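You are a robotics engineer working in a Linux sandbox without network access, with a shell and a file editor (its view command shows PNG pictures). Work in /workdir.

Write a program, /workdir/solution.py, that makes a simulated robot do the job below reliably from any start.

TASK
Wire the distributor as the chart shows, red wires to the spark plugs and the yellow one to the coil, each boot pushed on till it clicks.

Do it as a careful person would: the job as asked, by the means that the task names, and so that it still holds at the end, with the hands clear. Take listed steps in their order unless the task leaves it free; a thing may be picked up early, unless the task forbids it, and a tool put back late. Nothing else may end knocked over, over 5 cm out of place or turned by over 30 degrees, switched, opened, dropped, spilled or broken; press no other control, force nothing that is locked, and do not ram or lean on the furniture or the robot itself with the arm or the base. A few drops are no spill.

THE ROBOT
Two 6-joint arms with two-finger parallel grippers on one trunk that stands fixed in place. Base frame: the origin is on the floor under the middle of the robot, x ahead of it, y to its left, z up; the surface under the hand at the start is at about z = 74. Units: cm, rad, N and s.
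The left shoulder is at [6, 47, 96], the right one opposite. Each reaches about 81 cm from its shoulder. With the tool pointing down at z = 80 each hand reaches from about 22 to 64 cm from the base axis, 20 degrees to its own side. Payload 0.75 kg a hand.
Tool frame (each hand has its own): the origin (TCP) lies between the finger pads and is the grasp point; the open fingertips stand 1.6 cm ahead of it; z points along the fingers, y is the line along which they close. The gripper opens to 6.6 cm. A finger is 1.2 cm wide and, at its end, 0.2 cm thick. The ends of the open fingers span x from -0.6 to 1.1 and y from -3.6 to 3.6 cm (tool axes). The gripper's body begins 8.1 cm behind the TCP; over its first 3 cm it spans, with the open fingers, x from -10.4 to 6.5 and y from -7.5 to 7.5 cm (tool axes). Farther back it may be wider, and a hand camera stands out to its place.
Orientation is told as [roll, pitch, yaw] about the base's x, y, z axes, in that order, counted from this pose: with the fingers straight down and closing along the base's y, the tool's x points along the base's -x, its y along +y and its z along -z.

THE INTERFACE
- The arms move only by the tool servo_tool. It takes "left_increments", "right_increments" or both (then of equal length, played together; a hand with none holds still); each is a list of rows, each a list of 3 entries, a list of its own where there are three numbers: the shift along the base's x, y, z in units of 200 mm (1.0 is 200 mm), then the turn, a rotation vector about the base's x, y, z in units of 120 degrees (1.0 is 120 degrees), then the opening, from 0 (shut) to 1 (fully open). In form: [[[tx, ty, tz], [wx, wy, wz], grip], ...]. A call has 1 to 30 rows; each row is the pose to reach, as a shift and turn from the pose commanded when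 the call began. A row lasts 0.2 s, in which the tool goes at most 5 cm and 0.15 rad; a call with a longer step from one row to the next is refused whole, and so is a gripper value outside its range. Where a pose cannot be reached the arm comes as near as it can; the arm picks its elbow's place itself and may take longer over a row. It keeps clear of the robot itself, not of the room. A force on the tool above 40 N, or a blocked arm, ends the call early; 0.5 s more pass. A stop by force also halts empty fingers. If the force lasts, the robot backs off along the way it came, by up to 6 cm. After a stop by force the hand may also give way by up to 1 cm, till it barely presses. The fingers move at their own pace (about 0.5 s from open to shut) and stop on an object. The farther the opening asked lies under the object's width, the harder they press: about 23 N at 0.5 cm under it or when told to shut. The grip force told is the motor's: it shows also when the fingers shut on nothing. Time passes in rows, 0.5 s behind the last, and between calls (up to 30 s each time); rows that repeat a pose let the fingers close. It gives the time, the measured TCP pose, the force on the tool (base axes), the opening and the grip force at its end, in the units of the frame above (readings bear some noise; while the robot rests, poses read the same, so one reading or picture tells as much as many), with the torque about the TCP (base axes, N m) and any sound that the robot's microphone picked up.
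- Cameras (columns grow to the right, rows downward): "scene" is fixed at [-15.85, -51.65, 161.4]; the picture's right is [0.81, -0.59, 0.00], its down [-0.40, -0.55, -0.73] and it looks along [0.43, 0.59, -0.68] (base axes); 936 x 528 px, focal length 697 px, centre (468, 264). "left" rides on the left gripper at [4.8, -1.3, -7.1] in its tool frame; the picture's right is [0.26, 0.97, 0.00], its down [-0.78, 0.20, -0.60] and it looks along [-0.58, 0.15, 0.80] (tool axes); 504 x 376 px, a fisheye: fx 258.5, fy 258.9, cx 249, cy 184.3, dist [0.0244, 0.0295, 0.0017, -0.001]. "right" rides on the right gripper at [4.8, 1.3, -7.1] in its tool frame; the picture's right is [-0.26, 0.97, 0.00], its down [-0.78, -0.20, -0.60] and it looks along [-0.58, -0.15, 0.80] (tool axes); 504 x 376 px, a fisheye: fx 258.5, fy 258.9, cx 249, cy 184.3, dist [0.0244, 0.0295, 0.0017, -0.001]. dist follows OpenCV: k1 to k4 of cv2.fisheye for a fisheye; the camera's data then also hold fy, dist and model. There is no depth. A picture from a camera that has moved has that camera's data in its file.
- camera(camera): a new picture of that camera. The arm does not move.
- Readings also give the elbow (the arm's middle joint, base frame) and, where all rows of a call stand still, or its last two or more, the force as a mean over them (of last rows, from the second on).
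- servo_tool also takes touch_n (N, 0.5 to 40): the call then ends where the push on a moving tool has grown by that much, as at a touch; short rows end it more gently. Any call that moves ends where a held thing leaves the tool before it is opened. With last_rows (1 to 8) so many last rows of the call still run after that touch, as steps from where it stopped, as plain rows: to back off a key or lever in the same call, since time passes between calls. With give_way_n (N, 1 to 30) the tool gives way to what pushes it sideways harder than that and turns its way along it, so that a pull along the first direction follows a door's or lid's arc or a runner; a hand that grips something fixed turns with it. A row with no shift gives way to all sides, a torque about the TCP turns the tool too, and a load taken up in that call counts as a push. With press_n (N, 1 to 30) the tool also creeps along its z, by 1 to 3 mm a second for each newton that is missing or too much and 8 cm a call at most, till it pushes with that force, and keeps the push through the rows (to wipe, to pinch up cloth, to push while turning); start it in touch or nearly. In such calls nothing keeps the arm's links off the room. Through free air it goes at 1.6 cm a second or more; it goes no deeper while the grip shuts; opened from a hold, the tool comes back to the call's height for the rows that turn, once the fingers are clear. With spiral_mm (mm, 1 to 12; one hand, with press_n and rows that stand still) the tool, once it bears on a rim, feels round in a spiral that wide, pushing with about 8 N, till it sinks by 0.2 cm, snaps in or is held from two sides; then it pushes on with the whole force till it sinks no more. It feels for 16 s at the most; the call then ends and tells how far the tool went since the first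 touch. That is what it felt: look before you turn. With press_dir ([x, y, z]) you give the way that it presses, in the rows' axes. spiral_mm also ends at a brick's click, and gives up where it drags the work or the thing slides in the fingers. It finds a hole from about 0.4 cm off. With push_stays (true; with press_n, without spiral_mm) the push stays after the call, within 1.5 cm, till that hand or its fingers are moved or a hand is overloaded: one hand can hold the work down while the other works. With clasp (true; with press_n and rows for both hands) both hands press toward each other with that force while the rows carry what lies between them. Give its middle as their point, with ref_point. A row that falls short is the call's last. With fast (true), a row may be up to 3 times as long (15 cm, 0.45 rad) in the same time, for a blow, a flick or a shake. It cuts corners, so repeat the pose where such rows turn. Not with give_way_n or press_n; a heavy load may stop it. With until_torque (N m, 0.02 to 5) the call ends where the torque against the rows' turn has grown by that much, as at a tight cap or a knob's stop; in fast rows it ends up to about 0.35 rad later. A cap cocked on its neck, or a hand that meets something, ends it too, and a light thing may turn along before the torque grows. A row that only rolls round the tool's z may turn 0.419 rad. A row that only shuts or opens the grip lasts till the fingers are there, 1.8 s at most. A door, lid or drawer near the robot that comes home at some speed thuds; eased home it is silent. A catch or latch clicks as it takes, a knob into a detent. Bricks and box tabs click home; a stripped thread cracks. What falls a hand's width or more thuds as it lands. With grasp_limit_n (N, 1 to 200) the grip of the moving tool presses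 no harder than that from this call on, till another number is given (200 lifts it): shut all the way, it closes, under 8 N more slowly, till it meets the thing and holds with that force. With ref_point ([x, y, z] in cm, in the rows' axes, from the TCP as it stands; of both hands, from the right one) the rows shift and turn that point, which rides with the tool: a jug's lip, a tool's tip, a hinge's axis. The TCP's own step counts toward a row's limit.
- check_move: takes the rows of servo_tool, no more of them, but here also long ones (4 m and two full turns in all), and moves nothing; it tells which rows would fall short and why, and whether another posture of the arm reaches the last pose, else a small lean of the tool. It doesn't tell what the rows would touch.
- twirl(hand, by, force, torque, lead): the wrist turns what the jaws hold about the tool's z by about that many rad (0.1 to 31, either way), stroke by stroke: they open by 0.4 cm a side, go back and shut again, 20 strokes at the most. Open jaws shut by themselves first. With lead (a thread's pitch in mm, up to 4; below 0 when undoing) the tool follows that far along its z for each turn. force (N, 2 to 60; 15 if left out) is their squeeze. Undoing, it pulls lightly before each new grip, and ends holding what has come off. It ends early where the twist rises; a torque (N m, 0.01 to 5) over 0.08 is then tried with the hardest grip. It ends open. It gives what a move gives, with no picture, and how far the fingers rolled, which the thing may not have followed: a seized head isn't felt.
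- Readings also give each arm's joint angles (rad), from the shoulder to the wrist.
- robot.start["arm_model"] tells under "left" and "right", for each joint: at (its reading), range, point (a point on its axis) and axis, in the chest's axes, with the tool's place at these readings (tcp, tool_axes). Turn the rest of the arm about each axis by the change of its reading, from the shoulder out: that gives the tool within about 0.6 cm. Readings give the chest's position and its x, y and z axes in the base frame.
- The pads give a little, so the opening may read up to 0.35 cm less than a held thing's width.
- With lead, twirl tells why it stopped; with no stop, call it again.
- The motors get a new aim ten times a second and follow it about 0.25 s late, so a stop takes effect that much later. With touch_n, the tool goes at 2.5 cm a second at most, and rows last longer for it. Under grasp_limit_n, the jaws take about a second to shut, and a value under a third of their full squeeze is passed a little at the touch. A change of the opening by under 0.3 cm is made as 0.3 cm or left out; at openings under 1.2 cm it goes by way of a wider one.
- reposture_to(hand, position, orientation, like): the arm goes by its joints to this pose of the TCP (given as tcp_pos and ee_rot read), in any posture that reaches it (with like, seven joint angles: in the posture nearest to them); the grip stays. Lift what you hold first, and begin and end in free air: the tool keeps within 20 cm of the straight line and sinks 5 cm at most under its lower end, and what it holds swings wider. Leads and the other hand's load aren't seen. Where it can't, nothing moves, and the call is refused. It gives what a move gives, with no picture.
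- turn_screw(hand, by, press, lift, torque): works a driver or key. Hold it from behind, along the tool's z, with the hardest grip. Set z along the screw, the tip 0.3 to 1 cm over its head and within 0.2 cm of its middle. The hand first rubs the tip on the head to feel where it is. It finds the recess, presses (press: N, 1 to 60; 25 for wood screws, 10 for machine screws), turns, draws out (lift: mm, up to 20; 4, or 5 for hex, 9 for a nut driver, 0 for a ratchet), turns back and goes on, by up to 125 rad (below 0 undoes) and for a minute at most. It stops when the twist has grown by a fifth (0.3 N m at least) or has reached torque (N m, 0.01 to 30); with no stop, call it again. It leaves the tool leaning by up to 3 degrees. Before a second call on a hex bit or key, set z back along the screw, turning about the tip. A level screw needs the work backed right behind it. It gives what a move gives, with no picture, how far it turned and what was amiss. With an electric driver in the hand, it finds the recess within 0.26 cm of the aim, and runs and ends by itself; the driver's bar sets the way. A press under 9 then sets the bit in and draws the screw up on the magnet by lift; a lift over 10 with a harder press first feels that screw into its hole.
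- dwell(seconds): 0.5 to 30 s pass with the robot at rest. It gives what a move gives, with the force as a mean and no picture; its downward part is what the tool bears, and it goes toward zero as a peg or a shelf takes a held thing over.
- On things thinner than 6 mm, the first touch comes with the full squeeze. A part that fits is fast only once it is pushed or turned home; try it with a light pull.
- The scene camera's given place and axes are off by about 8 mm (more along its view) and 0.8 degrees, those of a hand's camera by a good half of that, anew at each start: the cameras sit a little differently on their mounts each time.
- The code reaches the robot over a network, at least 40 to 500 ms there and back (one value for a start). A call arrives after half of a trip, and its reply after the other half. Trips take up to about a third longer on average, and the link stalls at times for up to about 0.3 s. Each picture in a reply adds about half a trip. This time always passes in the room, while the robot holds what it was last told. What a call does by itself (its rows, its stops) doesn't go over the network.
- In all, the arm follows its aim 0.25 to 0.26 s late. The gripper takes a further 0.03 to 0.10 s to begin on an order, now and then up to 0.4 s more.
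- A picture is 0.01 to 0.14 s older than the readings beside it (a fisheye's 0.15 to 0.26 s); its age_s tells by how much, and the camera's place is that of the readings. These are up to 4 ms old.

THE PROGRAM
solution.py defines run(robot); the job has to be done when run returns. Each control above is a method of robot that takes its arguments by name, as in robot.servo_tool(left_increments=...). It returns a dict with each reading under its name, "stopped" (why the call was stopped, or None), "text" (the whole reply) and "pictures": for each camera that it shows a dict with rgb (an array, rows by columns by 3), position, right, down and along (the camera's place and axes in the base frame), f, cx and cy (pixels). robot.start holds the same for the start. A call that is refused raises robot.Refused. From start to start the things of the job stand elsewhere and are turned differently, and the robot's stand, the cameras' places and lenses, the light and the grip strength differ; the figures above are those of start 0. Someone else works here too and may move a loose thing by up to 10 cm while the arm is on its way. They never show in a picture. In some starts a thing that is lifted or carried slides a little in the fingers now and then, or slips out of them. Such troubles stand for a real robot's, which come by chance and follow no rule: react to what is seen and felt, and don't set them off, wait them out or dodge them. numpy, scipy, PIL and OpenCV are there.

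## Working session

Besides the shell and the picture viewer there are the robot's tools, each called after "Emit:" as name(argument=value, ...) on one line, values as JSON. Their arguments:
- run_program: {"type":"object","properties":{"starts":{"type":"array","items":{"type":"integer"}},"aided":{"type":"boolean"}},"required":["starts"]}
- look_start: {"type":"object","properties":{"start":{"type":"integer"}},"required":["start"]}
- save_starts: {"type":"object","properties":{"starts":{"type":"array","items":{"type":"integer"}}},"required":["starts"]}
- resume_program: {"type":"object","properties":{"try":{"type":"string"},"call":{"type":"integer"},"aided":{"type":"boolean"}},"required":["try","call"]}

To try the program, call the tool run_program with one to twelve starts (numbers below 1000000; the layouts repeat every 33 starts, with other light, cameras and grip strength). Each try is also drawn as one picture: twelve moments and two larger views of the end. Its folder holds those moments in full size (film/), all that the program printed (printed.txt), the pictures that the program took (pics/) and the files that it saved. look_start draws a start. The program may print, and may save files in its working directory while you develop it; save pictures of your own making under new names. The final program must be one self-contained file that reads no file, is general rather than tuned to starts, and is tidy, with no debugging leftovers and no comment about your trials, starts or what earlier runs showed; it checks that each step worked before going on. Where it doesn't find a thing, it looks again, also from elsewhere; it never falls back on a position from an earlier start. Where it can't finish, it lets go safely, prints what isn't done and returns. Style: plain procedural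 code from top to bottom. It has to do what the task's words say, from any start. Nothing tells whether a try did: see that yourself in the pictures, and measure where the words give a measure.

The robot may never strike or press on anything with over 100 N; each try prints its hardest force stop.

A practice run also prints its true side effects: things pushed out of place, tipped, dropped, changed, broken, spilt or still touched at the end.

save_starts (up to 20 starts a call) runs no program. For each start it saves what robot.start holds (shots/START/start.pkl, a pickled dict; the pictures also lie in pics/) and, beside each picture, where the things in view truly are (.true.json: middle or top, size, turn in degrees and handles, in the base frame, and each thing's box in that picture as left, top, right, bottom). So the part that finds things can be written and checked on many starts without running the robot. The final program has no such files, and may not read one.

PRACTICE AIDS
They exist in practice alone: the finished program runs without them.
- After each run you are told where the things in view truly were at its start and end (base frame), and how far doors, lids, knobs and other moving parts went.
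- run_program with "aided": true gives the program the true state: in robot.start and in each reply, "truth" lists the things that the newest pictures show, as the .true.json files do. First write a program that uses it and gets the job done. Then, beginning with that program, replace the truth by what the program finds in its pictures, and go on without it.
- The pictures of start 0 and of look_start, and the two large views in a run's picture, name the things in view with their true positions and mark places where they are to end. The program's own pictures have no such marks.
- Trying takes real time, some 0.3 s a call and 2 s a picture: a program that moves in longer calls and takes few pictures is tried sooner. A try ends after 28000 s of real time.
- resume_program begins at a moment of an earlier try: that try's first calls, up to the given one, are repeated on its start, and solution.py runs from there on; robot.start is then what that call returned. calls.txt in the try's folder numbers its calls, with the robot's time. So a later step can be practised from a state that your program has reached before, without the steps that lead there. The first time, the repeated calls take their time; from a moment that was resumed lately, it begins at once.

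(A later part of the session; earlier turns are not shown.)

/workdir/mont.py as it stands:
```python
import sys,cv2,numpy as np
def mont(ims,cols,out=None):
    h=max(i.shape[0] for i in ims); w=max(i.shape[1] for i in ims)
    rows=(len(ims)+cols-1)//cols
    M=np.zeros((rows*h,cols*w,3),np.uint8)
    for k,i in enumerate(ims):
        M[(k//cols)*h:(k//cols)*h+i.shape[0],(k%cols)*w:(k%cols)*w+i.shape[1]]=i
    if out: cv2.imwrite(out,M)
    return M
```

```bash
cd /workdir && cat src/p3.py src/p4.py
```

```text
# ----------------------------------------------------------------- clearance

# Upright prisms: middle x and y, half sizes, rounding, height over the table.
FIXTURES = [(7.6, 0, 13.75, 17.9, 0, 1.95), (14.6, 0, 6.25, 16.6, 0, 7.85), (17.65, 0, 2.5, 15.7, 0.4, 11.9),
            (17.7, 8, 0, 0, 1.6, 12.65), (0, 0, 0, 0, 5, 10.05), (0, 6, 1.5, 0.8, 0.2, 6.8),
            (-0.5, -12.5, 0, 0, 2.75, 10.35), (40, 32, 13, 32, 0, 29), (0, 90, 90, 30, 0, 90)]
ROBOT_STAND = [(-20, 0, 38, 80, 0, 10), (6, 47, 0, 0, 10.5, 16), (6, -47, 0, 0, 10.5, 16)]
FULL_WIDTH = 6.6
HANG = 23  # how far from its post a wire's free boot hangs


def prism_distance(points, prisms):
    prisms = np.array(prisms, np.float32)
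    x, y, z = np.moveaxis(points.astype(np.float32), -1, 0)[..., None]
    dx, dy = np.abs(x - prisms[:, 0]) - prisms[:, 2], np.abs(y - prisms[:, 1]) - prisms[:, 3]
    side = np.hypot(np.maximum(dx, 0), np.maximum(dy, 0)) + np.minimum(np.maximum(dx, dy), 0) - prisms[:, 4]
    top = z - prisms[:, 5]
    return (np.hypot(np.maximum(side, 0), np.maximum(top, 0)) + np.minimum(np.maximum(side, top), 0)).min(-1)


def solids(job, without=None):
    """Prisms for the engine, the chart, the wall, the posts and the boots on them."""
    prisms = list(FIXTURES)
    for name, (x, y, z) in POSTS.items():
        if name in job["seated"] and name != without:
            prisms += [(x, y, 0, 0, 0.9, z + 3.3), (x, y, 0, 0, 0.45, z + 6)]
        elif name != without:
            prisms += [(x, y, 0, 0, 0.87, z), (x, y, 0, 0, 0.45, z + 2)]
    return prisms


def cables(job, without=None):
    """Prisms under the arches that the cables of the seated boots make."""
    points = [(0, 0, 0)]
    for _, *ends, _ in WIRES:
        on = [post for post in ends if post in job["seated"] and without not in ends]
        if len(on) == 2:
            a, b = np.array([POSTS[post] for post in on])
            points += [a + (b - a) * part + rise * UP for part, rise in ((0.1, 10), (0.35, 13), (0.65, 13), (0.9, 10))]
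        elif on:
            out = level(job["seated"][on[0]])
            points += [POSTS[on[0]] + far * out + rise * UP for far, rise in ((3, 7.5), (8, 7), (13, 5), (18, 1))]
    return [(x, y, 0, 0, 0.8, z) for x, y, z in points]


def hand_balls(hand, width, held=None):
    """Balls (x, y, z, radius) that cover the gripper and the boot that it holds."""
    balls = [(x, y, -9.8, 2.8) for x in (-1.7, 1.7) for y in (-6, -2, 2, 6)]
    balls += [(5.5, -1.5 * SIDE[hand], -8.1, 2.2), (-8.2, 0, -12.4, 4), (-3, 0, -14, 5), (0, 0, -20, 5.5)]
    for z in (1.4, 0.5, -0.8, -2.4, -4.2, -6.2):
        half, radius = np.interp(z, FINGER[:, 0], FINGER[:, 1]), np.interp(z, FINGER[:, 0], FINGER[:, 2]) / 2
        balls += [(0.2 + x * (half - radius), y * (width / 2 + radius), z, radius) for x in (-1, 1) for y in (-1, 1)]
    if held is not None:
        balls += [(*(held @ [0, 0, z, 1])[:3], 0.9) for z in (0.6, 2, 3.4)]
    return np.array(balls)


def clearance(job, poses, balls, prisms):
    """The gap between the hand at each pose and the prisms, the table or the robot's stand."""
    to_engine, flat, gaps = invert(engine_pose(job["values"])), poses.reshape(-1, 4, 4), []
    for first in range(0, len(flat), 200):
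        points = place(flat[first:first + 200], balls[:, :3])
        local = place(to_engine, points)
        gap = np.minimum(prism_distance(local, prisms), prism_distance(points - TABLE * UP, ROBOT_STAND))
        gaps.append((np.minimum(gap, local[..., 2]) - balls[:, 3]).min(-1))
    return np.concatenate(gaps).reshape(poses.shape[:-2])


# -------------------------------------------------------------------- motion

GAZE = 0.25


def tool_pose(job, hand, joints=None):
    """Where the tool truly is at these joint readings."""
    arm = job[hand]
    return forward(arm, (arm["joints"] if joints is None else joints) + joint_error(job["values"], hand))


def joints_for(job, hand, T):
    return inverse(job[hand], T) - joint_error(job["values"], hand)


def command(job, hand, aims, grip=None):
    """Sends commanded joint angles as rows; returns the reply, with whether they were all played."""
    arm = job[hand]
    arm["grip"] = arm["grip"] if grip is None else grip
    origin, poses = forward(arm, arm["aim"]), forward(arm, np.array(aims))
    turns = Rotation.from_matrix(poses[:, :3, :3] @ origin[:3, :3].T).as_rotvec() / np.radians(120)
    steps = (poses[:, :3, 3] - origin[:3, 3]) / 20
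    rows = [[step, turn, arm["grip"]] for step, turn in zip(steps.tolist(), turns.tolist())]
    reply = job["robot"].servo_tool(**{hand + "_increments": rows})
    R = Rotation.from_euler("xyz", reply[hand + "_ee_rot"]).as_matrix() * [-1, 1, -1]
    arm["joints"], arm["width"] = inverse(arm, pose(R, reply[hand + "_tcp_pos"])), reply[hand + "_width"]
    played = not reply["stopped"] and "out of reach" not in reply["text"]
    arm["aim"] = aims[-1] if played else arm["joints"] - slack(arm, arm["joints"]).mean(0)
    note("  cmd", hand, len(rows), "t", reply["t"], "F", reply[hand + "_contact_force"], "w", arm["width"], reply["stopped"], "snap" * ("snap" in reply["text"]))  # dev
    return dict(reply, played=played)


def follow(job, hand, knots, grip=None, pace=1.0):
    """Moves along straight lines in joint space, making up for friction; returns whether it came to the end."""
    arm = job[hand]
    knots = np.vstack([arm["joints"], knots])
    fine = np.linspace(0, len(knots) - 1, 20 * len(knots))
    path = np.transpose([np.interp(fine, np.arange(len(knots)), joint) for joint in knots.T])
    poses = forward(arm, path)
    steps = nudge_of(invert(poses[:-1]) @ poses[1:])
    rows = np.max([length(steps[:, :3]) / 0.1, length(steps[:, 3:]) / 3.2, length(np.diff(path, axis=0)) / 0.17], 0)
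    rows = np.r_[0, np.cumsum(rows)] / pace
    ticks = np.arange(np.ceil(rows[-1] + min(3, 2.5 * np.sqrt(rows[-1])) + 0.01)) + 0.5
    done = np.r_[0, np.cumsum(np.minimum(np.minimum(ticks / 2, ticks[::-1] / 4), 1))]
    path = np.transpose([np.interp(done / done[-1] * rows[-1], rows, joint) for joint in path.T])
    aims, lag = [], arm["joints"] - arm["aim"]
    for before, joints in zip(path, path[1:]):
        lag = np.clip(lag - np.clip(25 * (joints - before), -0.02, 0.02), *slack(arm, joints))
        aims.append(joints - lag)
    aims += [aims[-1]] * (1 + (len(aims) > 6))
    for first in range(0, len(aims), 30):
        if not command(job, hand, aims[first:first + 30], grip)["played"]:
            return False
    note("   miss", forward(arm, arm["joints"])[:3, 3] - forward(arm, knots[-1])[:3, 3], "mrad", np.round(1e3 * (arm["joints"] - knots[-1])), "moved", np.round(1e3 * (knots[-1] - knots[0])), "at", knots[-1])  # dev
    arm["aim"] = arm["aim"] + 0.5 * (arm["joints"] - knots[-1])
    return True


def slide(job, hand, goal, pace):
    """Moves the tool to a pose along a straight line."""
    here = tool_pose(job, hand)
    step = nudge_of(invert(here) @ goal)
    parts = np.linspace(0, 1, 2 + int(length(step[3:]) / 1.5))[1:, None]
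    return follow(job, hand, joints_for(job, hand, here @ nudge(parts * step)), pace=pace)


def travel(job, hand, goal, held=None, anchor=None):
    """Takes the open hand, or the boot that it holds, to a pose by a clear way: straight, or up and over.

    The anchor is the post on which the held boot's wire already sits.
    """
    arm = job[hand]
    here, lifts = tool_pose(job, hand), grid([0, 5, 11, 18], [0, 4, 10, 18], [0, 1])
    ends = np.stack([shift(lifts[:, :1] * UP) @ here, shift(lifts[:, 1:2] * UP) @ goal], 1)
    knots = joints_for(job, hand, ends)
    middle = tool_pose(job, hand, knots.mean(1))
    middle[:, :3, 3] = ends[:, :, :3, 3].mean(1) + 3 * UP
    middle = np.where(lifts[:, 2:] > 0, joints_for(job, hand, middle), knots.mean(1))
    knots = np.stack(np.broadcast_arrays(arm["joints"], knots[:, 0], middle, knots[:, 1], joints_for(job, hand, goal)), 1)
    parts = np.linspace(0, 1, 8)[1:, None]
    paths = (knots[:, :-1, None] + parts * np.diff(knots, axis=1)[:, :, None]).reshape(len(knots), -1, 6)
    poses, balls = tool_pose(job, hand, paths), hand_balls(hand, FULL_WIDTH if held is None else 2, held)
    cost = length(np.diff(poses[..., :3, 3], axis=1)).sum(1) + 8 * length(np.diff(knots, axis=1)).sum(1)
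    cost += 300 * np.maximum(-joint_room(paths[:, 7:]).min(1), 0)
    apart = [length(place(poses, balls[:, :3]) - place(end, balls[:, :3])).min(-1) for end in (here, goal)]
    for prisms, margin, weight in ((solids(job), 4, 1), (cables(job, anchor), 6, 0.5)):
        first, last = clearance(job, np.stack([here, goal]), balls, prisms)
        wanted = np.minimum(margin, np.minimum(first + 0.4 * apart[0], last + 0.4 * apart[1]))
        lack = np.maximum(wanted - clearance(job, poses, balls, prisms), 0)
        cost += weight * (20 * lack.max(1) + 3 * (lack ** 2).sum(1))
    if anchor in job["seated"]:
        tail = [0, 0, BOOT_LENGTH + 2, 1]
        taut = length(poses @ held @ tail - post_pose(job, anchor) @ tail).max(1)
        cost += 10 * np.maximum(taut - 20, 0) ** 1.5
    note("  route", lifts[cost.argmin()], "cost %.0f cable lack %.1f" % (cost.min(), lack[cost.argmin()].max()))  # dev
    return follow(job, hand, knots[cost.argmin(), 1:], *((1.0, 1.0) if held is None else (0.0, 0.7)))


def look(job, camera):
    """A new view, with the camera's pose as the calibration has it."""
    view = view_of(job, camera, job["robot"].camera(camera=camera)["pictures"][camera])
    view["tracked"] = calibrate(job, view)
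    view["pose"] = camera_pose(job, view, job["values"])
    record(job, view)  # dev
    return view


def gazing(job, hand, target, distance, heading, pitch, spin=0.0):
    """Tool poses from which the camera sees a target ahead of the fingertips."""
    R = tool_axes(heading, pitch) @ about(2, np.asarray(spin)) @ about(1, np.asarray(GAZE))
    eye = target - np.asarray(distance)[..., None] * tool_axes(heading, pitch)[..., 2]
    return pose(R, eye - R @ job[hand]["mount"][:3, 3])


# --------------------------------------------------------------------- boots

BOOT_RADIUS = 0.9
TILTS = np.radians([0, 22, 40, 56])
YELLOW_PARTS = np.array([(0, 6.4, 5.1), (-0.5, -12.5, 7.0)])  # the vacuum unit and the coil's label


def stencil(tilt):
    """Points just inside (weight > 0) and outside the silhouette of a boot tilted toward the eye."""
    canvas = np.zeros((81, 201), np.uint8)
    for z in np.arange(0, BOOT_LENGTH + 1.2, 0.05):
        radius = 20 * np.interp(z, *np.transpose(BOOT_PROFILE), right=0.3)
        middle = (round(100 + 20 * (z - BOOT_LENGTH / 2) * np.cos(tilt)), 40)
        cv2.ellipse(canvas, middle, (round(radius * np.sin(tilt)), round(radius)), 0, 0, 360, 1, -1)
    depth = cv2.distanceTransform(canvas, cv2.DIST_L2, 5) - cv2.distanceTransform(1 - canvas, cv2.DIST_L2, 5)
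    cells = grid(np.arange(2, 200, 7), np.arange(4, 80, 6))
    points, depth = (cells - [100, 40]) / 20, depth[cells[:, 1], cells[:, 0]] / 20
    inner = depth > 0.12
    outer = (depth < -0.15) & (depth > -0.6) & (points[:, 0] < (BOOT_LENGTH / 2 + 0.8) * np.cos(tilt))
    return points[inner | outer], (inner / inner.sum() - outer / outer.sum())[inner | outer]


STENCILS = [stencil(tilt) for tilt in TILTS]


def coverage(view, colour):
    """1 where the picture has a wire's colour, 0 where it has not."""
    return np.clip((view[colour] - 0.42) / 0.45, 0, 1)


def best_stencil(view, cover, ray, distance):
    """The silhouette that suits a blob best: its score, middle, direction and tilt."""
    right = unit(np.cross([0, 1, 0], ray))
    turn, offset, scale = grid(np.arange(0, 2 * np.pi, 0.2), [0, 0.45, 0.9, 1.35], [0.87, 1, 1.13]).T[..., None]
    along = np.cos(turn) * right + np.sin(turn) * np.cross(ray, right)
    axes = np.stack([along, np.cross(ray, along)], 1)
    best = (-1,)
    for tilt, (points, weights) in zip(TILTS, STENCILS):
        middles = scale * distance * ray + offset * np.cos(tilt) * along
        pixels = project(view, middles[:, None] + points @ axes)
        scores = np.where(inside(view, pixels), sample(cover, pixels), 0.5) @ weights
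        if scores.max() > best[0]:
            best = scores.max(), middles[scores.argmax()], along[scores.argmax()], tilt
    return best


def fit_boot(view, colour, guess, turn=0.25, spread=0.5):
    """Fits a boot to its edges, from a pose in the camera's frame; returns a sighting or None.

    A sighting has the boot's middle and axis as its state, and their covariance.
    """
    def slopes(T):
        return np.block([[np.cross(np.eye(3), middle_of(T) - T[:3, 3]).T @ T[:3, :3], T[:3, :3]],
                         [np.cross(np.eye(3), T[:3, 2]).T @ T[:3, :3], np.zeros((3, 3))]])

    distance, ray = length(middle_of(guess)), unit(middle_of(guess))
    pixel, deep = distance / view["f"], guess[:3, :3].T @ ray
    about_middle = np.eye(6)
    about_middle[3, 1], about_middle[4, 0] = -BOOT_LENGTH / 2, BOOT_LENGTH / 2
    prior = np.diag([turn, turn, 0.001, spread, spread, spread]) ** 2
    prior[3:, 3:] += np.outer(deep, deep) * (0.1 * spread * distance) ** 2
    reaches = [r for r in (14, 10, 7, 5) if r < spread / pixel] + [4, 3, 2, 2]
    change, doubt, met, sought = align(BOOT, [view], [guess], about_middle @ prior @ about_middle.T, reaches, colour)
    if met[0] < max(10, 0.4 * sought[0]):
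        return None
    T, ray = view["pose"] @ guess @ nudge(change), view["pose"][:3, :3] @ ray
    doubt = slopes(T) @ doubt @ slopes(T).T + np.diag([0.1, 0.1, 0.1, 0.03, 0.03, 0.03]) ** 2
    doubt += np.kron(np.diag([0.35 * pixel * distance, 0.1 + pixel]) ** 2, np.outer(ray, ray))
    return {"state": np.r_[middle_of(T), T[:3, 2]], "doubt": doubt, "fit": met[0] / sought[0],
            "view": view, "colour": colour}


def sightings(job, view, colour):
    """For each blob that looks like a boot, what it may be: tilted toward the eye or away."""
    cover = coverage(view, colour)
    depth = cv2.distanceTransform(np.uint8(cover > 0.6), cv2.DIST_L2, 5)
    depth[view["fingers"] > 0] = 0
    eye, found = view["pose"][:3, 3], []
    for _ in range(60):
        radius, pixel = depth.max(), np.array(np.unravel_index(depth.argmax(), depth.shape)[::-1])
        if radius < 4:
            break
        cv2.circle(depth, pixel.tolist(), int(2 * radius), 0, -1)
        rays = sight(view, pixel + radius * np.array([[0, 0], [1, 0], [0, 1]]))
        distance, way = BOOT_RADIUS / length(rays[1:] - rays[0]).mean(), view["pose"][:3, :3] @ rays[0]
        if (eye + 0.75 * distance * way)[2] < TABLE or not 6 < distance < 48:
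            continue
        parts = place(engine_pose(job["values"]), YELLOW_PARTS) - eye
        if colour == "yellow" and length(np.cross(parts, way)).min() < 3.2:
            continue
        score, middle, along, tilt = best_stencil(view, cover, rays[0], distance)
        if score < 0.68:
            continue
        axes = [np.cos(t) * along + np.sin(t) * rays[0] for t in (tilt + 0.1, -tilt - 0.1)]
        fits = [s for s in (fit_boot(view, colour, boot_pose(middle, axis)) for axis in axes) if s]
        fits = [dict(s, score=score) for s in fits if possible(job, s)]
        if fits and all(length(unit(fits[0]["state"][:3] - eye) - unit(other[0]["state"][:3] - eye)) * distance > 1
                        for other in found):
            found.append(sorted(fits, key=lambda s: -s["fit"]))
    return found


def possible(job, boot):
    """Whether a boot could be there: over the table and outside the engine."""
    middle, give = boot["state"][:3], 2.5 * np.sqrt(np.trace(boot["doubt"][:3, :3]))
    local = place(invert(engine_pose(job["values"])), middle[None])
    return middle[2] > TABLE + 0.9 - give and prism_distance(local, FIXTURES)[0] > 0.7 - min(give, 1)


def corrected(boot, rows, values, noise):
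    """A sighting with a measurement of some rows of its state added, and that one's surprise."""
    miss, weight = values - boot["state"][rows], np.linalg.inv(boot["doubt"][np.ix_(rows, rows)] + noise)
    gain = boot["doubt"][:, rows] @ weight
    doubt = boot["doubt"] - gain @ boot["doubt"][rows]
    return dict(boot, state=boot["state"] + gain @ miss, doubt=doubt), miss @ weight @ miss


def merged(new, old):
    noise = old["doubt"] + np.diag([0.25, 0.25, 0.25, 0.05, 0.05, 0.05]) ** 2
    return corrected(new, list(range(6)), old["state"], noise)


def laid_down(boot):
    """The sighting as a boot that lies on the table, and how surprising that is."""
    return corrected(boot, [2, 5], np.array([TABLE + BOOT_RADIUS, 0]), np.diag([0.3, 0.04]) ** 2)


def trace_cable(boot, reach):
    """Points of the cable that leaves a lying boot, as far as it can be followed."""
    view = boot["view"]
    cover, to_camera = np.clip(view[boot["colour"]], 0, 1), invert(view["pose"])
    point, heading = boot["state"][:3] + 2.3 * boot["state"][3:], heading_of(boot["state"][3:])
    points, bends = [point], np.linspace(-0.45, 0.45, 13)
    for step in range(reach):
        point = np.r_[point[:2], TABLE + max(0.35, 0.8 - 0.1 * step)]
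        ahead = point + level(heading + bends)[:, None] * np.linspace(0.4, 2.4, 6)[:, None]
        scores = sample(cover, project(view, place(to_camera, ahead))).mean(1) - 0.3 * bends ** 2
        if scores.max() < 0.25:
            break
        heading += bends[scores.argmax()]
        point = point + level(heading)
        points.append(point)
    return np.array(points)
```

```bash
cd /workdir && cat src/p5.py src/p6.py src/p7.py
```

```text
# ------------------------------------------------------------------ planning

SPINS = np.radians(np.arange(0, 360, 10))
READY_WIDTH, RELEASE_WIDTH = 3.4, 2.9
GRIP_SPOT = 1.45  # from the boot's mouth
SQUEEZES = [(0, 0), (0, -0.45), (0, 0.45), (-0.24, 0), (0.24, 0), (-0.47, 0), (0.47, 0)]  # skew and offset
STANDOFF = 6.0
GOOD_ENOUGH, OUT_OF_QUESTION = 13, 45


def backed(T, distance):
    return T @ shift([0, 0, -distance])


def strain(joints):
    """The cost of working near a joint's limit, or with the elbow or wrist nearly straight."""
    return (150 * np.maximum(0.1 - joint_room(joints), 0) + 6 * np.maximum(0.85 - joints[..., 2], 0)
            + 6 * np.maximum(0.45 - joints[..., 4], 0))


def seat_costs(job, hand, held, step):
    """The cost of seating held boots, and the joint angles, for each spin about the post."""
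    post = step["post"]
    tools = post_pose(job, post) @ pose(about(2, SPINS), 0 * UP) @ invert(held)[..., None, :, :]
    joints, balls = joints_for(job, hand, shift(4 * UP) @ tools), hand_balls(hand, RELEASE_WIDTH)
    gap = clearance(job, np.stack([tools, backed(tools, 2)]), balls, solids(job, post)).min(0)
    cost = strain(joints) + strain(joints_for(job, hand, tools))
    cost += 1.5 * np.maximum(1 - clearance(job, tools, balls, cables(job, post)), 0)
    return cost + 3 * np.maximum(1.2 - gap, 0) ** 2 + 40 * np.maximum(0.1 - gap, 0), joints


def bow_costs(job, step):
    """The cost of each spin: a first end should let the wire hang clear, a second one not twist it."""
    if step["other"] in job["seated"]:
        across = heading_of(np.subtract(POSTS[step["post"]], POSTS[step["other"]]))
        return (wrap(SPINS - 2 * across - np.pi + job["seated"][step["other"]]) / 1.3) ** 2
    ahead = np.clip(37 - job["values"][0], -4, 2) - POSTS[step["post"]][0]
    best = SIDE[step["hand"]] * np.arccos(ahead / HANG)
    return np.minimum((wrap(SPINS - best) / 0.35) ** 2, 7 + (wrap(SPINS + best) / 0.35) ** 2)


def resting_pose(boot):
    return boot_pose(*np.split((laid_down(boot)[0] if boot["lies"] else boot)["state"], 2), boot["bow"])


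def misgivings(job, boot, step):
    """The cost of taking a boot for a step; it is high if it may be none, or belong to another wire."""
    rivals = [sum(post in job["seated"] for post in ends) for colour, *ends, _ in WIRES
              if colour == step["colour"] and step["post"] not in ends]
    middle, axis = np.split(boot["state"], 2)
    height, give = middle[2] - TABLE, 3 * np.sqrt(boot["doubt"][2, 2])
    cost = 40 * max(0.8 - boot["fit"], 0) + 15 * sum(length(middle - point) < 3 for point in job["shunned"])
    if step["other"] not in job["seated"]:
        cost += 0.1 * abs(middle[1] - job["values"][1])
        return cost + (1 in rivals) * (1.2 * max(height - 2, 0) + 100 * (height - give > 3))
    reach = middle_of(post_pose(job, step["other"])) - middle
    cost += 10 * max(length(reach) - 29 - give / 2, 0)
    if 0 in rivals or 1 in rivals:
        cost += 1.5 * max(6 - height, 0) + 100 * (height + give < 3) + 6 * (1 - unit(reach[:2]) @ unit(axis[:2]))
    return cost


def hold(slant, depth, skew, aside):
    """A boot between the fingers: at a slant to them, near their tips, out of square and off centre."""
    spot = np.stack(np.broadcast_arrays(0.2, aside, depth), -1)
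    return pose(about(1, slant + np.pi) @ about(0, skew), spot) @ shift(-GRIP_SPOT * UP)


def plan_grasp(job, hand, boot, step):
    """The best grasp from which a boot can be seated: its cost, and the pose in the hand before and after."""
    slant, depth = grid(np.radians([40, 47, 55, 63]), [0.3, 0.7, 1.02]).T[..., None]
    skew, aside = np.transpose(SQUEEZES if boot["lies"] else SQUEEZES[:1])
    spins = pose(about(2, SPINS), 0 * UP)
    before, after = (hold(slant, depth, k * skew, k * aside)[:, :, None] @ spins for k in (1, 0))
    tools = resting_pose(boot) @ invert(before)
    sunk = shift(boot["lies"] * (job["values"][2] + BOOT_RADIUS - middle_of(resting_pose(boot))[2]) * UP)
    joints = joints_for(job, hand, backed(tools, STANDOFF))
    cost = strain(joints) + strain(joints_for(job, hand, tools)) + 0.1 * length(joints - job[hand]["joints"])
    cost += (depth + 3 * np.abs(slant - 0.85) + 6 * np.abs(skew) + 8 * np.abs(aside))[..., None]
    seating, there = seat_costs(job, hand, after[:, 0, 0], step)
    turned = bow_costs(job, step)[np.add.outer(*2 * [range(len(SPINS))]) % len(SPINS)]
    cost += (seating[:, None, None] + turned + 0.3 * length(there[:, None, None] - joints[..., None, :])).min(-1)
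    for failed in job["failed"]:
        alike = np.einsum("...ij,ij", tools[..., :3, :3], failed[:3, :3]) > 2.85
        cost += (length(tools[..., :3, 3] - failed[:3, 3]) < 2.5) * (2 + 6 * alike)
    fair = cost <= max(OUT_OF_QUESTION, cost.min())
    tools, cost = tools[fair], cost[fair]
    gap = clearance(job, sunk @ np.stack([tools, backed(tools, 3)]), hand_balls(hand, READY_WIDTH), solids(job)).min(0)
    cost += 2 * np.maximum(0.8 - gap, 0) + 80 * np.maximum(0.1 - gap, 0)
    cost += 4 * np.maximum(1 - clearance(job, tools, hand_balls(hand, FULL_WIDTH)[:12], solids(job)), 0)
    if boot["lies"]:
        tips = place(invert(boot["view"]["pose"]) @ tools, grid([-0.5, 0.2, 0.9], [-2.1, -1.6, 1.6, 2.1], [1.4]))
        pixels = project(boot["view"], tips)
        cost += 12 * sum(sample(coverage(boot["view"], colour), pixels).mean(-1) for colour in ("red", "yellow"))
    best = cost.argmin()
    k = np.argwhere(fair)[best]; note("  plan", hand, boot["state"], "cost %.1f slant %.0f depth %.1f skew %.0f aside %.1f roll %d gap %.2f" % (cost[best], np.degrees(slant[k[0], 0]), depth[k[0], 0], np.degrees(skew[k[1]]), aside[k[1]], k[2] * 10, gap[best]))  # dev
    return cost[best], before[fair][best], after[fair][best]


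# ------------------------------------------------------------------- actions

def rest_pose(hand):
    return pose(tool_axes(0, 0.2), [33, 47 * SIDE[hand], 108])


def park(job, hand):
    if length(tool_pose(job, hand)[:3, 3] - rest_pose(hand)[:3, 3]) > 5:
        travel(job, hand, rest_pose(hand))


def make_room(job, hand):
    park(job, "left" if hand == "right" else "right")


def look_at(job, hand, target, distance, heading, pitch):
    """Looks at a place from as near to the given direction as the arm allows."""
    turn, lean, farther = grid(np.arange(-1.5, 1.6, 0.25), np.arange(0, 1.2, 0.15), [-4, 0, 5, 10]).T
    tools = gazing(job, hand, target, distance + farther, heading + turn, lean)
    cost = strain(joints_for(job, hand, tools)) + 2 * np.abs(turn) + 3 * np.abs(lean - pitch) + 0.2 * np.abs(farther)
    cost += 5 * np.maximum(4 - clearance(job, tools, hand_balls(hand, FULL_WIDTH), solids(job) + cables(job)), 0)
    make_room(job, hand)
    if cost.min() < OUT_OF_QUESTION:
        travel(job, hand, tools[cost.argmin()])
    return look(job, hand)


def set_grip(job, hand, width):
    command(job, hand, [job[hand]["aim"]] * 2, width / FULL_WIDTH)


def holding(job, hand):
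    return job[hand]["grip"] == 0 and 1.25 < job[hand]["width"] < 2.1


def let_go(job, hand):
    set_grip(job, hand, RELEASE_WIDTH)
    slide(job, hand, backed(tool_pose(job, hand), STANDOFF), 0.6)


def free_boots(job, view, colour):
    """The boots in a view that are on no post, each as the list of what it may be."""
    eye = view["pose"][:3, 3]
    taken = np.array([middle_of(post_pose(job, post)) for post in job["seated"]]).reshape(-1, 3) - eye

    def free(offset):
        in_line = length(np.cross(taken, unit(offset))) < 1.4
        return not np.any(in_line & (np.abs(length(taken) / length(offset) - 1) < 0.25))

    return [fits for fits in sightings(job, view, colour) if fits[0]["fit"] > 0.62 and free(fits[0]["state"][:3] - eye)]


def settled(job, fits, step):
    """Settles on what a blob is: whether it lies or hangs, and the side to which its cable bows."""
    boot = max(fits, key=lambda s: s["fit"] + 0.3 * s["state"][5])
    flat, anchored = min(fits, key=lambda s: laid_down(s)[1]), step["other"] in job["seated"]
    lying, surprise = laid_down(flat)
    if surprise < 12 and not (anchored and boot["state"][2] > TABLE + 3):
        trace = trace_cable(lying, 12)
        note("  trace", len(trace), trace[-1] - lying["state"][:3])  # dev
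        return dict(flat, lies=True, bow=(trace[-1] - lying["state"][:3]) * [1, 1, 0])
    return dict(boot, lies=False, bow=post_pose(job, step["other"])[:3, 3] - boot["state"][:3] if anchored else -UP)


def see_again(job, hand, boot, step):
    """Looks at a boot anew; returns it (or None), and whether it is where it was."""
    blobs = free_boots(job, look(job, hand), boot["colour"])
    matches = [merged(s, boot) for fits in blobs for s in fits]
    if matches and min(surprise for _, surprise in matches) < 25:
        again, surprise = min(matches, key=lambda match: match[1] - 20 * match[0]["fit"])
        note("  again", again["state"], "surprise %.1f fit %.2f lying %.1f" % (surprise, again["fit"], laid_down(again)[1]), true_near(again["state"][:3]))  # dev
        return dict(again, bow=boot["bow"], lies=laid_down(again)[1] < 12), True
    near = [fits for fits in blobs if length(fits[0]["state"][:3] - boot["state"][:3]) < 3.5]
    note("  moved?", [(s["state"], round(x)) for s, x in matches], true_near(boot["state"][:3]))  # dev
    if not near:
        return None, False
    again = settled(job, near[0], step)
    return dict(again, bow=boot["bow"]) if again["state"][3:] @ boot["state"][3:] > 0.9 else again, False


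def boot_in_hand(job, hand, colour, held):
    """Measures how the boot sits between the fingers; returns that pose and how well it fits."""
    view = look(job, hand)
    to_camera, best = invert(camera_mount(job, hand, job["values"])), None
    grip = shift((held @ [0, 0, GRIP_SPOT, 1])[:3])
    for pivot, slip in ((0, 0), (0.35, 0), (-0.35, 0), (0, 0.9), (0, -0.9), (0.7, 0), (-0.7, 0)):
        guess = grip @ nudge([0, pivot, 0, 0, 0, 0]) @ invert(grip) @ held @ shift(slip * UP)
        boot = fit_boot(view, colour, to_camera @ guess, 0.15, 0.4)
        if boot and (best is None or boot["fit"] > best["fit"] + 0.05):
            best = boot
        if best and best["fit"] > 0.78:
            break
    if best is None:
        note("  held: not seen")  # dev
        return held, 0
    tool = view["pose"] @ to_camera
    held = invert(tool) @ boot_pose(best["state"][:3], best["state"][3:], (tool @ held)[:3, 0])
    note("  held mouth", held[:3, 3], "axis", held[:3, 2], "fit %.2f w %.2f" % (best["fit"], job[hand]["width"]), "world", best["state"], true_near(best["state"][:3]))  # dev
    return held, best["fit"]


def grip_boot(job, hand, colour, held):
    """Shuts the fingers; returns the boot's pose in them if they hold its thick part, else None."""
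    set_grip(job, hand, 0)
    if not holding(job, hand):
        return None
    held, fit = boot_in_hand(job, hand, colour, held)
    along = (0.2 - held[0, 3]) / held[0, 2]
    return held if fit > 0 and 0.5 < along < 2.7 and (held @ [0, 0, along, 1])[2] < 1.5 else None


def pick(job, hand, boot, step):
    """Homes in on a boot and grips it; returns its pose in the hand, or None."""
    make_room(job, hand)
    spot, steady, closer = boot["state"][:3], False, 0
    for turn in range(10):
        if not steady or turn == 1:
            if closer:
                slide(job, hand, backed(tool_pose(job, hand), STANDOFF), 0.6)
            cost, before, after = plan_grasp(job, hand, boot, step)
            closer = 0
        goal = resting_pose(boot) @ invert(before)
        off = nudge_of(invert(tool_pose(job, hand)) @ goal)
        note("  off", off)  # dev
        if cost > OUT_OF_QUESTION:
            break
        if closer and length(off[:3]) < 0.15 and length(off[3:] / [0.35, 0.3, 0.15]) < 0.7 + 0.3 * closer:
            held = grip_boot(job, hand, boot["colour"], after)
            if held is not None:
                return held
            break
        if turn and length(off[:3]) < 0.35 and length(off[3:5]) < 2.5 and off[5] < STANDOFF + 3:
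            if not closer:
                set_grip(job, hand, READY_WIDTH)
            closer += 1
            arrived = slide(job, hand, goal, 0.5)
        else:
            closer, arrived = 0, travel(job, hand, backed(goal, STANDOFF))
        again, steady = see_again(job, hand, boot, step)
        if not closer and (again is None or misgivings(job, again, step) > 50):
            job["shunned"].append(spot)
            break
        if not arrived:
            break
        boot, steady = again or boot, steady or again is None
    job["failed"].append(goal)
    if closer:
        let_go(job, hand)
    return None


def push_home(job, hand):
    """Pushes straight down in steps of some newtons, and eases off; returns whether it clicked."""
    arm = job[hand]
    here = tool_pose(job, hand)[:3, 3]  # dev
    step = -3 * levers(arm, arm["joints"], 0) / STIFFNESS
    for _ in range(10):
        reply = command(job, hand, [arm["aim"] + step])
        clicked = "snap" in reply["text"] or "click" in reply["text"]
        note("   push", tool_pose(job, hand)[:3, 3] - here, reply[hand + "_contact_force"], true_near(here))  # dev
        if clicked or not reply["played"] or reply[hand + "_contact_force"][2] > 31:
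            break
    command(job, hand, np.linspace(arm["aim"], arm["joints"] - slack(arm, arm["joints"]).mean(0), 5)[1:])
    return clicked


def seat(job, hand, held, step):
    """Carries a held boot to its post and pushes it on; returns whether it clicked."""
    post, planned, pushes, height = step["post"], None, 0, np.inf

    def over(height):
        return post_pose(job, post) @ pose(about(2, spin), height * UP) @ invert(held)

    for _ in range(24):
        if planned is None or (height > 2.1 and length(nudge_of(invert(planned) @ held) * [3, 3, 0, 1, 1, 1]) > 0.7):
            cost, joints = seat_costs(job, hand, held, step)
            cost += bow_costs(job, step) + 0.3 * length(joints - job[hand]["joints"])
            spin, planned, height = SPINS[cost.argmin()], held, 4.2
            note("  seat", post, "spin %.0f cost %.1f" % (np.degrees(spin), cost.min()), joints[cost.argmin()])  # dev
            if cost.min() > OUT_OF_QUESTION:
                return False
            travel(job, hand, over(height), held, step["other"])
        if not holding(job, hand):
            return False
        seen, fit = boot_in_hand(job, hand, step["colour"], held)
        if fit > (0.5 if height > 3 else 0.7):
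            held = seen
        boot = invert(post_pose(job, post)) @ tool_pose(job, hand) @ held
        aside, height, lean = length(boot[:2, 3]), boot[2, 3], length(boot[:2, 2])
        note("  over", boot[:3, 3], "lean", boot[:2, 2])  # dev
        if aside > 4:
            planned = None
            continue
        if height < 1.7 and aside < 0.3 and lean < 0.25:
            slide(job, hand, over(0.4), 0.3)
            if push_home(job, hand):
                job["seated"][post] = spin
                boot_in_hand(job, hand, step["colour"], held)  # dev
                return True
            pushes += 1
            goal = shift(3.2 * UP) @ tool_pose(job, hand)
        elif height < 2.0:
            goal = shift((2.6 - height) * UP) @ tool_pose(job, hand)
        elif aside > 0.7 or lean > 0.17:
            goal = over(3.4)
        else:
            goal = over(1.2 if height < 3 and aside < 0.2 else 2.5)
        height += goal[2, 3] - tool_pose(job, hand)[2, 3]
        slide(job, hand, goal, 0.4)
        if pushes == 3:
            break
    return False


# ----------------------------------------------------------------------- job

CALIBRATION_VIEWS = np.radians([(-15, 52, -30), (-90, 58, 90), (-45, 45, 120), (-90, 45, -60), (-120, 45, 120)])


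def on_engine(job, x, y, z):
    return (engine_pose(job["values"]) @ [x, y, z, 1])[:3]


def find_engine(job):
    """Looks with the scene camera, then with the hands from high up, till the engine is found."""
    for camera, y in (("scene", 0), ("left", 12), ("right", 0), ("left", 0), ("right", 12)):
        if camera in HANDS:
            lookout = gazing(job, camera, np.array([42, y, 80]), 38, -0.5 * SIDE[camera], 0.3)
            follow(job, camera, inverse(job[camera], lookout))
        view = view_of(job, camera, job["robot"].camera(camera=camera)["pictures"][camera])
        search_engine(job, view)
        found = calibrate(job, view)
        note("engine", camera, found, job["values"][:4]); record(job, dict(view, pose=camera_pose(job, view, job["values"])))  # dev
        if camera in HANDS:
            follow(job, camera, inverse(job[camera], rest_pose(camera)))
        if found:
            return True
    return False


def calibrate_arm(job, hand):
    make_room(job, hand)
    for angles in CALIBRATION_VIEWS * [SIDE[hand], 1, SIDE[hand]]:
        T = gazing(job, hand, on_engine(job, 5, 0, 8), 26, *angles)
        gap = clearance(job, T, hand_balls(hand, FULL_WIDTH), solids(job))
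        if joint_room(joints_for(job, hand, T)) > 0 and gap > 2.5:
            travel(job, hand, T)
            look(job, hand)


def lookouts(job, step):
    """Places to look for a boot, the likeliest first, each with a heading and a pitch for the camera."""
    places = []
    if step["other"] in job["seated"]:
        for turn in job["seated"][step["other"]] + np.array([0, 0.9, -0.9, 1.8, -1.8, 2.7, -2.7]):
            x, y, _ = POSTS[step["other"]] + HANG * level(turn)
            places.append((on_engine(job, x, y, 6), turn + np.pi, 0.55))
    else:
        for y in SIDE[step["hand"]] * np.array([27, 41, -27, -41]):
            places.append((on_engine(job, 4, y, 0), -np.sign(y) * np.pi / 2, 0.15))
    places[:0] = [(np.r_[point[:2], TABLE + 5], 0, 0.15) for point in job["lost"]]
    return places + [(on_engine(job, x, 0, 6), 0, 0.15) for x in (-8, 8, 24)]


def choose_boot(job, step):
    """Looks round for the boot to take next; returns the hand and the boot, or None."""
    best, lowest = None, OUT_OF_QUESTION
    for tried, (target, heading, pitch) in enumerate(lookouts(job, step)):
        looker = "left" if target[1] > 3 else "right"
        for fits in free_boots(job, look_at(job, looker, target, 32, heading, pitch), step["colour"]):
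            boot = settled(job, fits, step)
            doubt = misgivings(job, boot, step)
            note("  option", boot["state"], "doubt %.1f" % doubt, "fit %.2f" % boot["fit"], "bow", boot["bow"], true_near(boot["state"][:3]))  # dev
            for hand in HANDS:
                if doubt < lowest and SIDE[hand] * boot["state"][1] > -20:
                    cost = doubt + plan_grasp(job, hand, boot, step)[0] + 2 * (hand != looker)
                    if cost < lowest:
                        best, lowest = (hand, boot), cost
        if lowest < GOOD_ENOUGH + 8 * tried:
            break
    return best


def fit_end(job, step):
    """Finds, picks and seats one boot, trying again where that fails; returns whether it sits."""
    job["failed"], job["shunned"], job["lost"], unseen = [], [], [], 0
    for _ in range(8):
        note("=== step", step["post"], "call", CALLS[0])  # dev
        choice = choose_boot(job, step)
        if choice is None:
            unseen += 1
            if unseen == 2:
                break
            continue
        hand, boot = choice
        held = pick(job, hand, boot, step)
        if held is None:
            continue
        origin = tool_pose(job, hand)
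        seated = seat(job, hand, held, step)
        if not seated and holding(job, hand):
            job["failed"].append(origin)
            travel(job, hand, shift(0.6 * UP) @ origin, held, step["other"])
        if not holding(job, hand):
            job["lost"] = [tool_pose(job, hand)[:3, 3]]
        let_go(job, hand)
        note("=== result", step["post"], seated, "lost" * len(job["lost"]))  # dev
        look(job, "scene")  # dev
        if seated:
            return True
    return False


def check_boots(job):
    """Looks at the engine from both sides, and forgets the boots that are seen to be off their posts."""
    shares = {post: [] for post in job["seated"]}
    for hand in HANDS:
        view = look_at(job, hand, on_engine(job, 5, 0, 13), 28, -0.8 * SIDE[hand], 0.75)
        eye = invert(engine_pose(job["values"])) @ view["pose"]
        cover = np.maximum(coverage(view, "red"), coverage(view, "yellow"))
        for post in shares:
            points = POSTS[post] + np.outer([2.2, 2.6, 3.0], UP)
            offsets, pixels = points - eye[:3, 3], project(view, place(invert(eye), points))
            in_sight = cast(ENGINE, eye[:3, 3], unit(offsets))[0] > length(offsets) - 1
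            if view["tracked"] and in_sight.all() and inside(view, pixels, 8).all():
                shares[post].append(sample(cover, pixels).mean())
    note("=== check", {k: np.array(v) for k, v in shares.items()})  # dev
    for post, seen in shares.items():
        if seen and np.mean(seen) < 0.55:
            del job["seated"][post]


def wire_up(job):
    for hand in HANDS:
        follow(job, hand, inverse(job[hand], rest_pose(hand)), 1.0)
    if not find_engine(job):
        print("The engine was not found.")
        return
    for hand in HANDS:
        calibrate_arm(job, hand)
    for _ in range(ROUNDS):
        for colour, tower, end, hand in WIRES:
            for post, other in ((tower, end), (end, tower)):
                step = {"colour": colour, "post": post, "other": other, "hand": hand}
                if post not in job["seated"] and not fit_end(job, step):
                    break
        check_boots(job)
        if len(job["seated"]) == len(POSTS):
            break
    for hand in HANDS:
        park(job, hand)


def run(robot):
    job = new_job(robot)
    wire_up(job)
    for post in POSTS:
        if post not in job["seated"]:
            print("Not done: no boot on the", post)
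ROUNDS = 1  # dev
```

```bash
cd /workdir && cat dev/hooks.py nt.sh dev/pics.py build.py; cat dev/lib.py; for s in 0 2 12 32; do echo "--- $s"; grep -n "===" runs/017_start$s/notes.txt | cut -c1-150; done
```

```text
import pickle,time
np.set_printoptions(precision=2,suppress=True,linewidth=190)
LOG=[]; TRUTH=[None]
NOTES=open('notes.txt','w',buffering=1)
def note(*a): print(*a,file=NOTES)
def record(job,view):
    LOG.append({k:x for k,x in view.items() if k not in('smooth','look','red','yellow','rgb','fingers')}|{'png':cv2.imencode('.png',view['rgb'])[1],'truth':TRUTH[0],'values':job['values'].copy(),'doubt':job['doubt'].astype(np.float32),'seated':dict(job['seated']),'width':{h:job[h]['width'] for h in HANDS},'call':CALLS[0],'mount':{h:job[h]['mount'] for h in HANDS},'shoulder':{h:job[h]['shoulder'] for h in HANDS}})
CALLS=[0]
class Spy:
    def __init__(s,rb): s.rb=rb; s.start=rb.start; s.Refused=rb.Refused; TRUTH[0]=rb.start.get('truth')
    def __getattr__(s,n):
        def f(**k):
            r=getattr(s.rb,n)(**k); CALLS[0]+=1
            if 'truth' in r: TRUTH[0]=r['truth']
            if r.get('stopped') or 'heard' in r.get('text','') or 'reach' in r.get('text',''): note('   TEXT',CALLS[0],' | '.join(l for l in r['text'].splitlines() if not l.startswith(('left_','right_','chest','t:'))))
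            return r
        return f
def wrapped(fn):
    def run(robot):
        t=time.process_time()
        try: fn(Spy(robot))
        finally:
            pickle.dump(LOG,open('log.pkl','wb')); note('cpu',time.process_time()-t,'calls',CALLS[0])
    return run
if 'run' in globals(): run=wrapped(run)
def true_near(p):
    T=TRUTH[0]
    if not T: return ''
    B=[t for t in (T['things'] if isinstance(T,dict) else T) if 'boot' in t['name'] and 'booster' not in t['name']]
    if not B: return ''
    t=min(B,key=lambda t:length(np.array(t['centre'])-p)); return 'TRUE %s y%d t%d'%(t['centre'],t['yaw'],t['tilt'])
#!/bin/bash
# nt.sh run from to [exclude-regex]
sed -n "$2,$3p" runs/$1*/notes.txt | grep -Ev "${4:-route|miss|track|cmd.*None $|push|trace}" | sed 's/  */ /g; s/\[ /[/g; s/ \]/]/g; s/left joints allow.*//; s/right joints allow.*//' | cut -c1-${W:-170}
# pics.py run from to [cols] : montage of logged pictures between two calls
from lib import *
L=loadlog(sys.argv[1]); a,b=int(sys.argv[2]),int(sys.argv[3]); cols=int(sys.argv[4]) if len(sys.argv)>4 else 3
E=[e for e in L if a<=e['call']<=b]
if len(sys.argv)>5: E=[e for e in E if e['camera'] in sys.argv[5]]
ims=[]
for e in E:
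    im=cv2.imdecode(e['png'],1)[:,:,::-1].copy()
    if e['camera']=='scene':
        u=project(e,place(invert(e['pose'])@engine_pose(e['values']),np.array([[4,0,10.]])))[0].astype(int)
        x=int(np.clip(u[0]-252,0,936-504)); y=int(np.clip(u[1]-188,0,528-376)); im=im[y:y+376,x:x+504].copy()
    cv2.putText(im,'%d %s'%(e['call'],e['camera']),(5,370),0,.6,(0,255,255),2); ims.append(im)
    if 'joints' in e: print(e['call'],e['camera'],e['pose'][:3,3],e['joints'],e.get('tracked'))
while len(ims)%cols: ims.append(0*ims[0])
im=np.vstack([np.hstack(ims[k:k+cols]) for k in range(0,len(ims),cols)])
s=min(1,1500/im.shape[1]); cv2.imwrite('/workdir/tmp_f.png',cv2.resize(im,None,fx=s,fy=s,interpolation=cv2.INTER_AREA))
import sys,glob,re
# build.py dev [extra files] | final
mode=sys.argv[1]
src=''.join(open(f).read() for f in sorted(glob.glob('/workdir/src/p[0-9].py')))
if mode=='final':
    src=''.join(l for l in src.splitlines(True) if not l.rstrip().endswith('# dev'))
else:
    src+='\n'+open('/workdir/dev/hooks.py').read()+''.join(open(f).read() for f in sys.argv[2:])
open('/workdir/solution.py','w').write(src); compile(src,'solution.py','exec')
import sys,os,glob,pickle,json,time,types
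import numpy as np
np.set_printoptions(precision=2,suppress=True,linewidth=190)
sys.path.insert(0,'/workdir')
from mont import mont
QUIET=[False]
def note(*a):
    if not QUIET[0]: print(*a)
def record(*a): pass
for f in sorted(glob.glob('/workdir/src/p[0-9].py')): exec(compile(open(f).read(),f,'exec'))
def loadlog(run): return pickle.load(open(glob.glob(f'/workdir/runs/{run}*/log.pkl')[0],'rb'))
def runs(run): return sorted(glob.glob(f'/workdir/runs/{run}*/log.pkl'),key=lambda f:int(f.split('start')[-1].split('/')[0].split('_')[0]))
def load(f): return pickle.load(open(f,'rb'))
def V(e): return view_of(jobof(e),e['camera'],e|{'rgb':cv2.imdecode(e['png'],1)})
def jobof(e):
    job={'values':e['values'].copy(),'doubt':e['doubt'].astype(float),'seated':e['seated'],'failed':[],'shunned':[],'lost':[]}
    for h in HANDS: job[h]={'shoulder':e['shoulder'][h],'mount':e['mount'][h],'width':e['width'][h],'joints':e.get('joints'),'seen at':e.get('joints')}
    return job
def startof(s): return pickle.load(open(f'/workdir/shots/{s}/start.pkl','rb'))
def fake(s): return new_job(types.SimpleNamespace(start=startof(s)))
def dots(view,uv,s=2,col=(0,255,0),crop=None,g=.8,im=None):
    if im is None: im=np.uint8(255*(cv2.resize(view['rgb'][:,:,::-1],None,fx=s,fy=s,interpolation=cv2.INTER_CUBIC)/255.)**g)
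    for u in uv:
        if np.abs(u).max()<5000: cv2.circle(im,(int(((u[0]+.5)*s-.5)*16),int(((u[1]+.5)*s-.5)*16)),14,col,-1,cv2.LINE_AA,4)
    return im[max(0,crop[1])*s:crop[3]*s,max(0,crop[0])*s:crop[2]*s] if crop else im
def trueboots(truth):
    T=truth['things'] if isinstance(truth,dict) else truth
    return [t for t in T if 'boot' in t['name']]
def true_near(p): return ''
CALLS=[0]
--- 0
60:=== step tower 4 call 34
124:=== result tower 4 True 
126:=== step plug 4 call 61
193:=== result plug 4 True 
195:=== step tower 3 call 90
280:=== result tower 3 True 
282:=== step plug 3 call 123
311:=== step plug 3 call 130
338:=== step plug 3 call 136
379:=== step plug 3 call 147
419:=== step plug 3 call 158
459:=== step plug 3 call 168
505:=== step plug 3 call 182
553:=== step plug 3 call 197
605:=== step centre tower call 213
676:=== result centre tower True 
678:=== step coil call 245
771:=== result coil True 
773:=== step tower 2 call 282
843:=== result tower 2 True 
845:=== step plug 2 call 311
932:=== result plug 2 True 
934:=== step tower 1 call 346
1036:=== result tower 1 True 
1038:=== step plug 1 call 388
1224:=== result plug 1 True 
1237:=== check {'tower 4': array([1., 1.], dtype=float32), 'plug 4': array([1., 1.], dtype=float32), 'tower 3': array([1., 1.], dtype=float32), 'centr
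--- 2
60:=== step tower 4 call 34
128:=== result tower 4 True 
130:=== step plug 4 call 63
192:=== result plug 4 True 
194:=== step tower 3 call 90
281:=== result tower 3 True 
283:=== step plug 3 call 124
358:=== result plug 3 True 
360:=== step centre tower call 156
427:=== result centre tower True 
429:=== step coil call 184
500:=== result coil True 
502:=== step tower 2 call 214
573:=== result tower 2 True 
575:=== step plug 2 call 243
599:=== step plug 2 call 250
637:=== step plug 2 call 259
674:=== step plug 2 call 269
701:=== step plug 2 call 277
753:=== step plug 2 call 291
773:=== step plug 2 call 296
808:=== step plug 2 call 305
857:=== step tower 1 call 318
952:=== result tower 1 True 
954:=== step plug 1 call 359
1022:=== result plug 1 True 
1035:=== check {'tower 4': array([0.97, 1.  ], dtype=float32), 'plug 4': array([1., 1.], dtype=float32), 'tower 3': array([1., 1.], dtype=float32), 'p
--- 12
60:=== step tower 4 call 34
130:=== result tower 4 True 
132:=== step plug 4 call 64
193:=== result plug 4 True 
195:=== step tower 3 call 90
292:=== result tower 3 True 
294:=== step plug 3 call 128
320:=== step plug 3 call 135
347:=== step plug 3 call 142
378:=== step plug 3 call 150
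416:=== step plug 3 call 161
467:=== step plug 3 call 176
516:=== step plug 3 call 191
559:=== step plug 3 call 204
604:=== step centre tower call 218
665:=== result centre tower True 
667:=== step coil call 246
847:=== result coil False 
849:=== step coil call 328
890:=== step coil call 343
929:=== step coil call 359
968:=== step coil call 375
1010:=== step coil call 392
1049:=== step coil call 407
1075:=== step coil call 416
1098:=== step tower 2 call 424
1167:=== result tower 2 True 
1169:=== step plug 2 call 453
1209:=== step plug 2 call 465
1286:=== result plug 2 True 
1288:=== step tower 1 call 496
1366:=== result tower 1 True 
1368:=== step plug 1 call 530
1437:=== result plug 1 True 
1450:=== check {'tower 4': array([0.1 , 0.52], dtype=float32), 'plug 4': array([0.34, 1.  ], dtype=float32), 'tower 3': array([1.  , 0.62], dtype=floa
--- 32
66:=== step tower 4 call 37
134:=== result tower 4 True 
136:=== step plug 4 call 67
200:=== result plug 4 True 
202:=== step tower 3 call 95
377:=== result tower 3 False 
379:=== step tower 3 call 169
436:=== step tower 3 call 190
481:=== step tower 3 call 205
550:=== result tower 3 True 
552:=== step plug 3 call 232
582:=== step plug 3 call 239
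631:=== step plug 3 call 253
654:=== step plug 3 call 259
705:=== step plug 3 call 274
755:=== step plug 3 call 289
799:=== step plug 3 call 299
855:=== step plug 3 call 315
912:=== step centre tower call 331
979:=== result centre tower True 
981:=== step coil call 360
1046:=== result coil True 
1048:=== step tower 2 call 388
1123:=== result tower 2 True 
1125:=== step plug 2 call 419
1211:=== result plug 2 True 
1213:=== step tower 1 call 457
1435:=== result tower 1 True 
1437:=== step plug 1 call 552
1472:=== step plug 1 call 562
1511:=== step plug 1 call 574
1618:=== result plug 1 True 
1634:=== check {'tower 4': array([1., 1.], dtype=float32), 'plug 4': array([1., 1.], dtype=float32), 'tower 3': array([1., 1.], dtype=float32), 'centr
```

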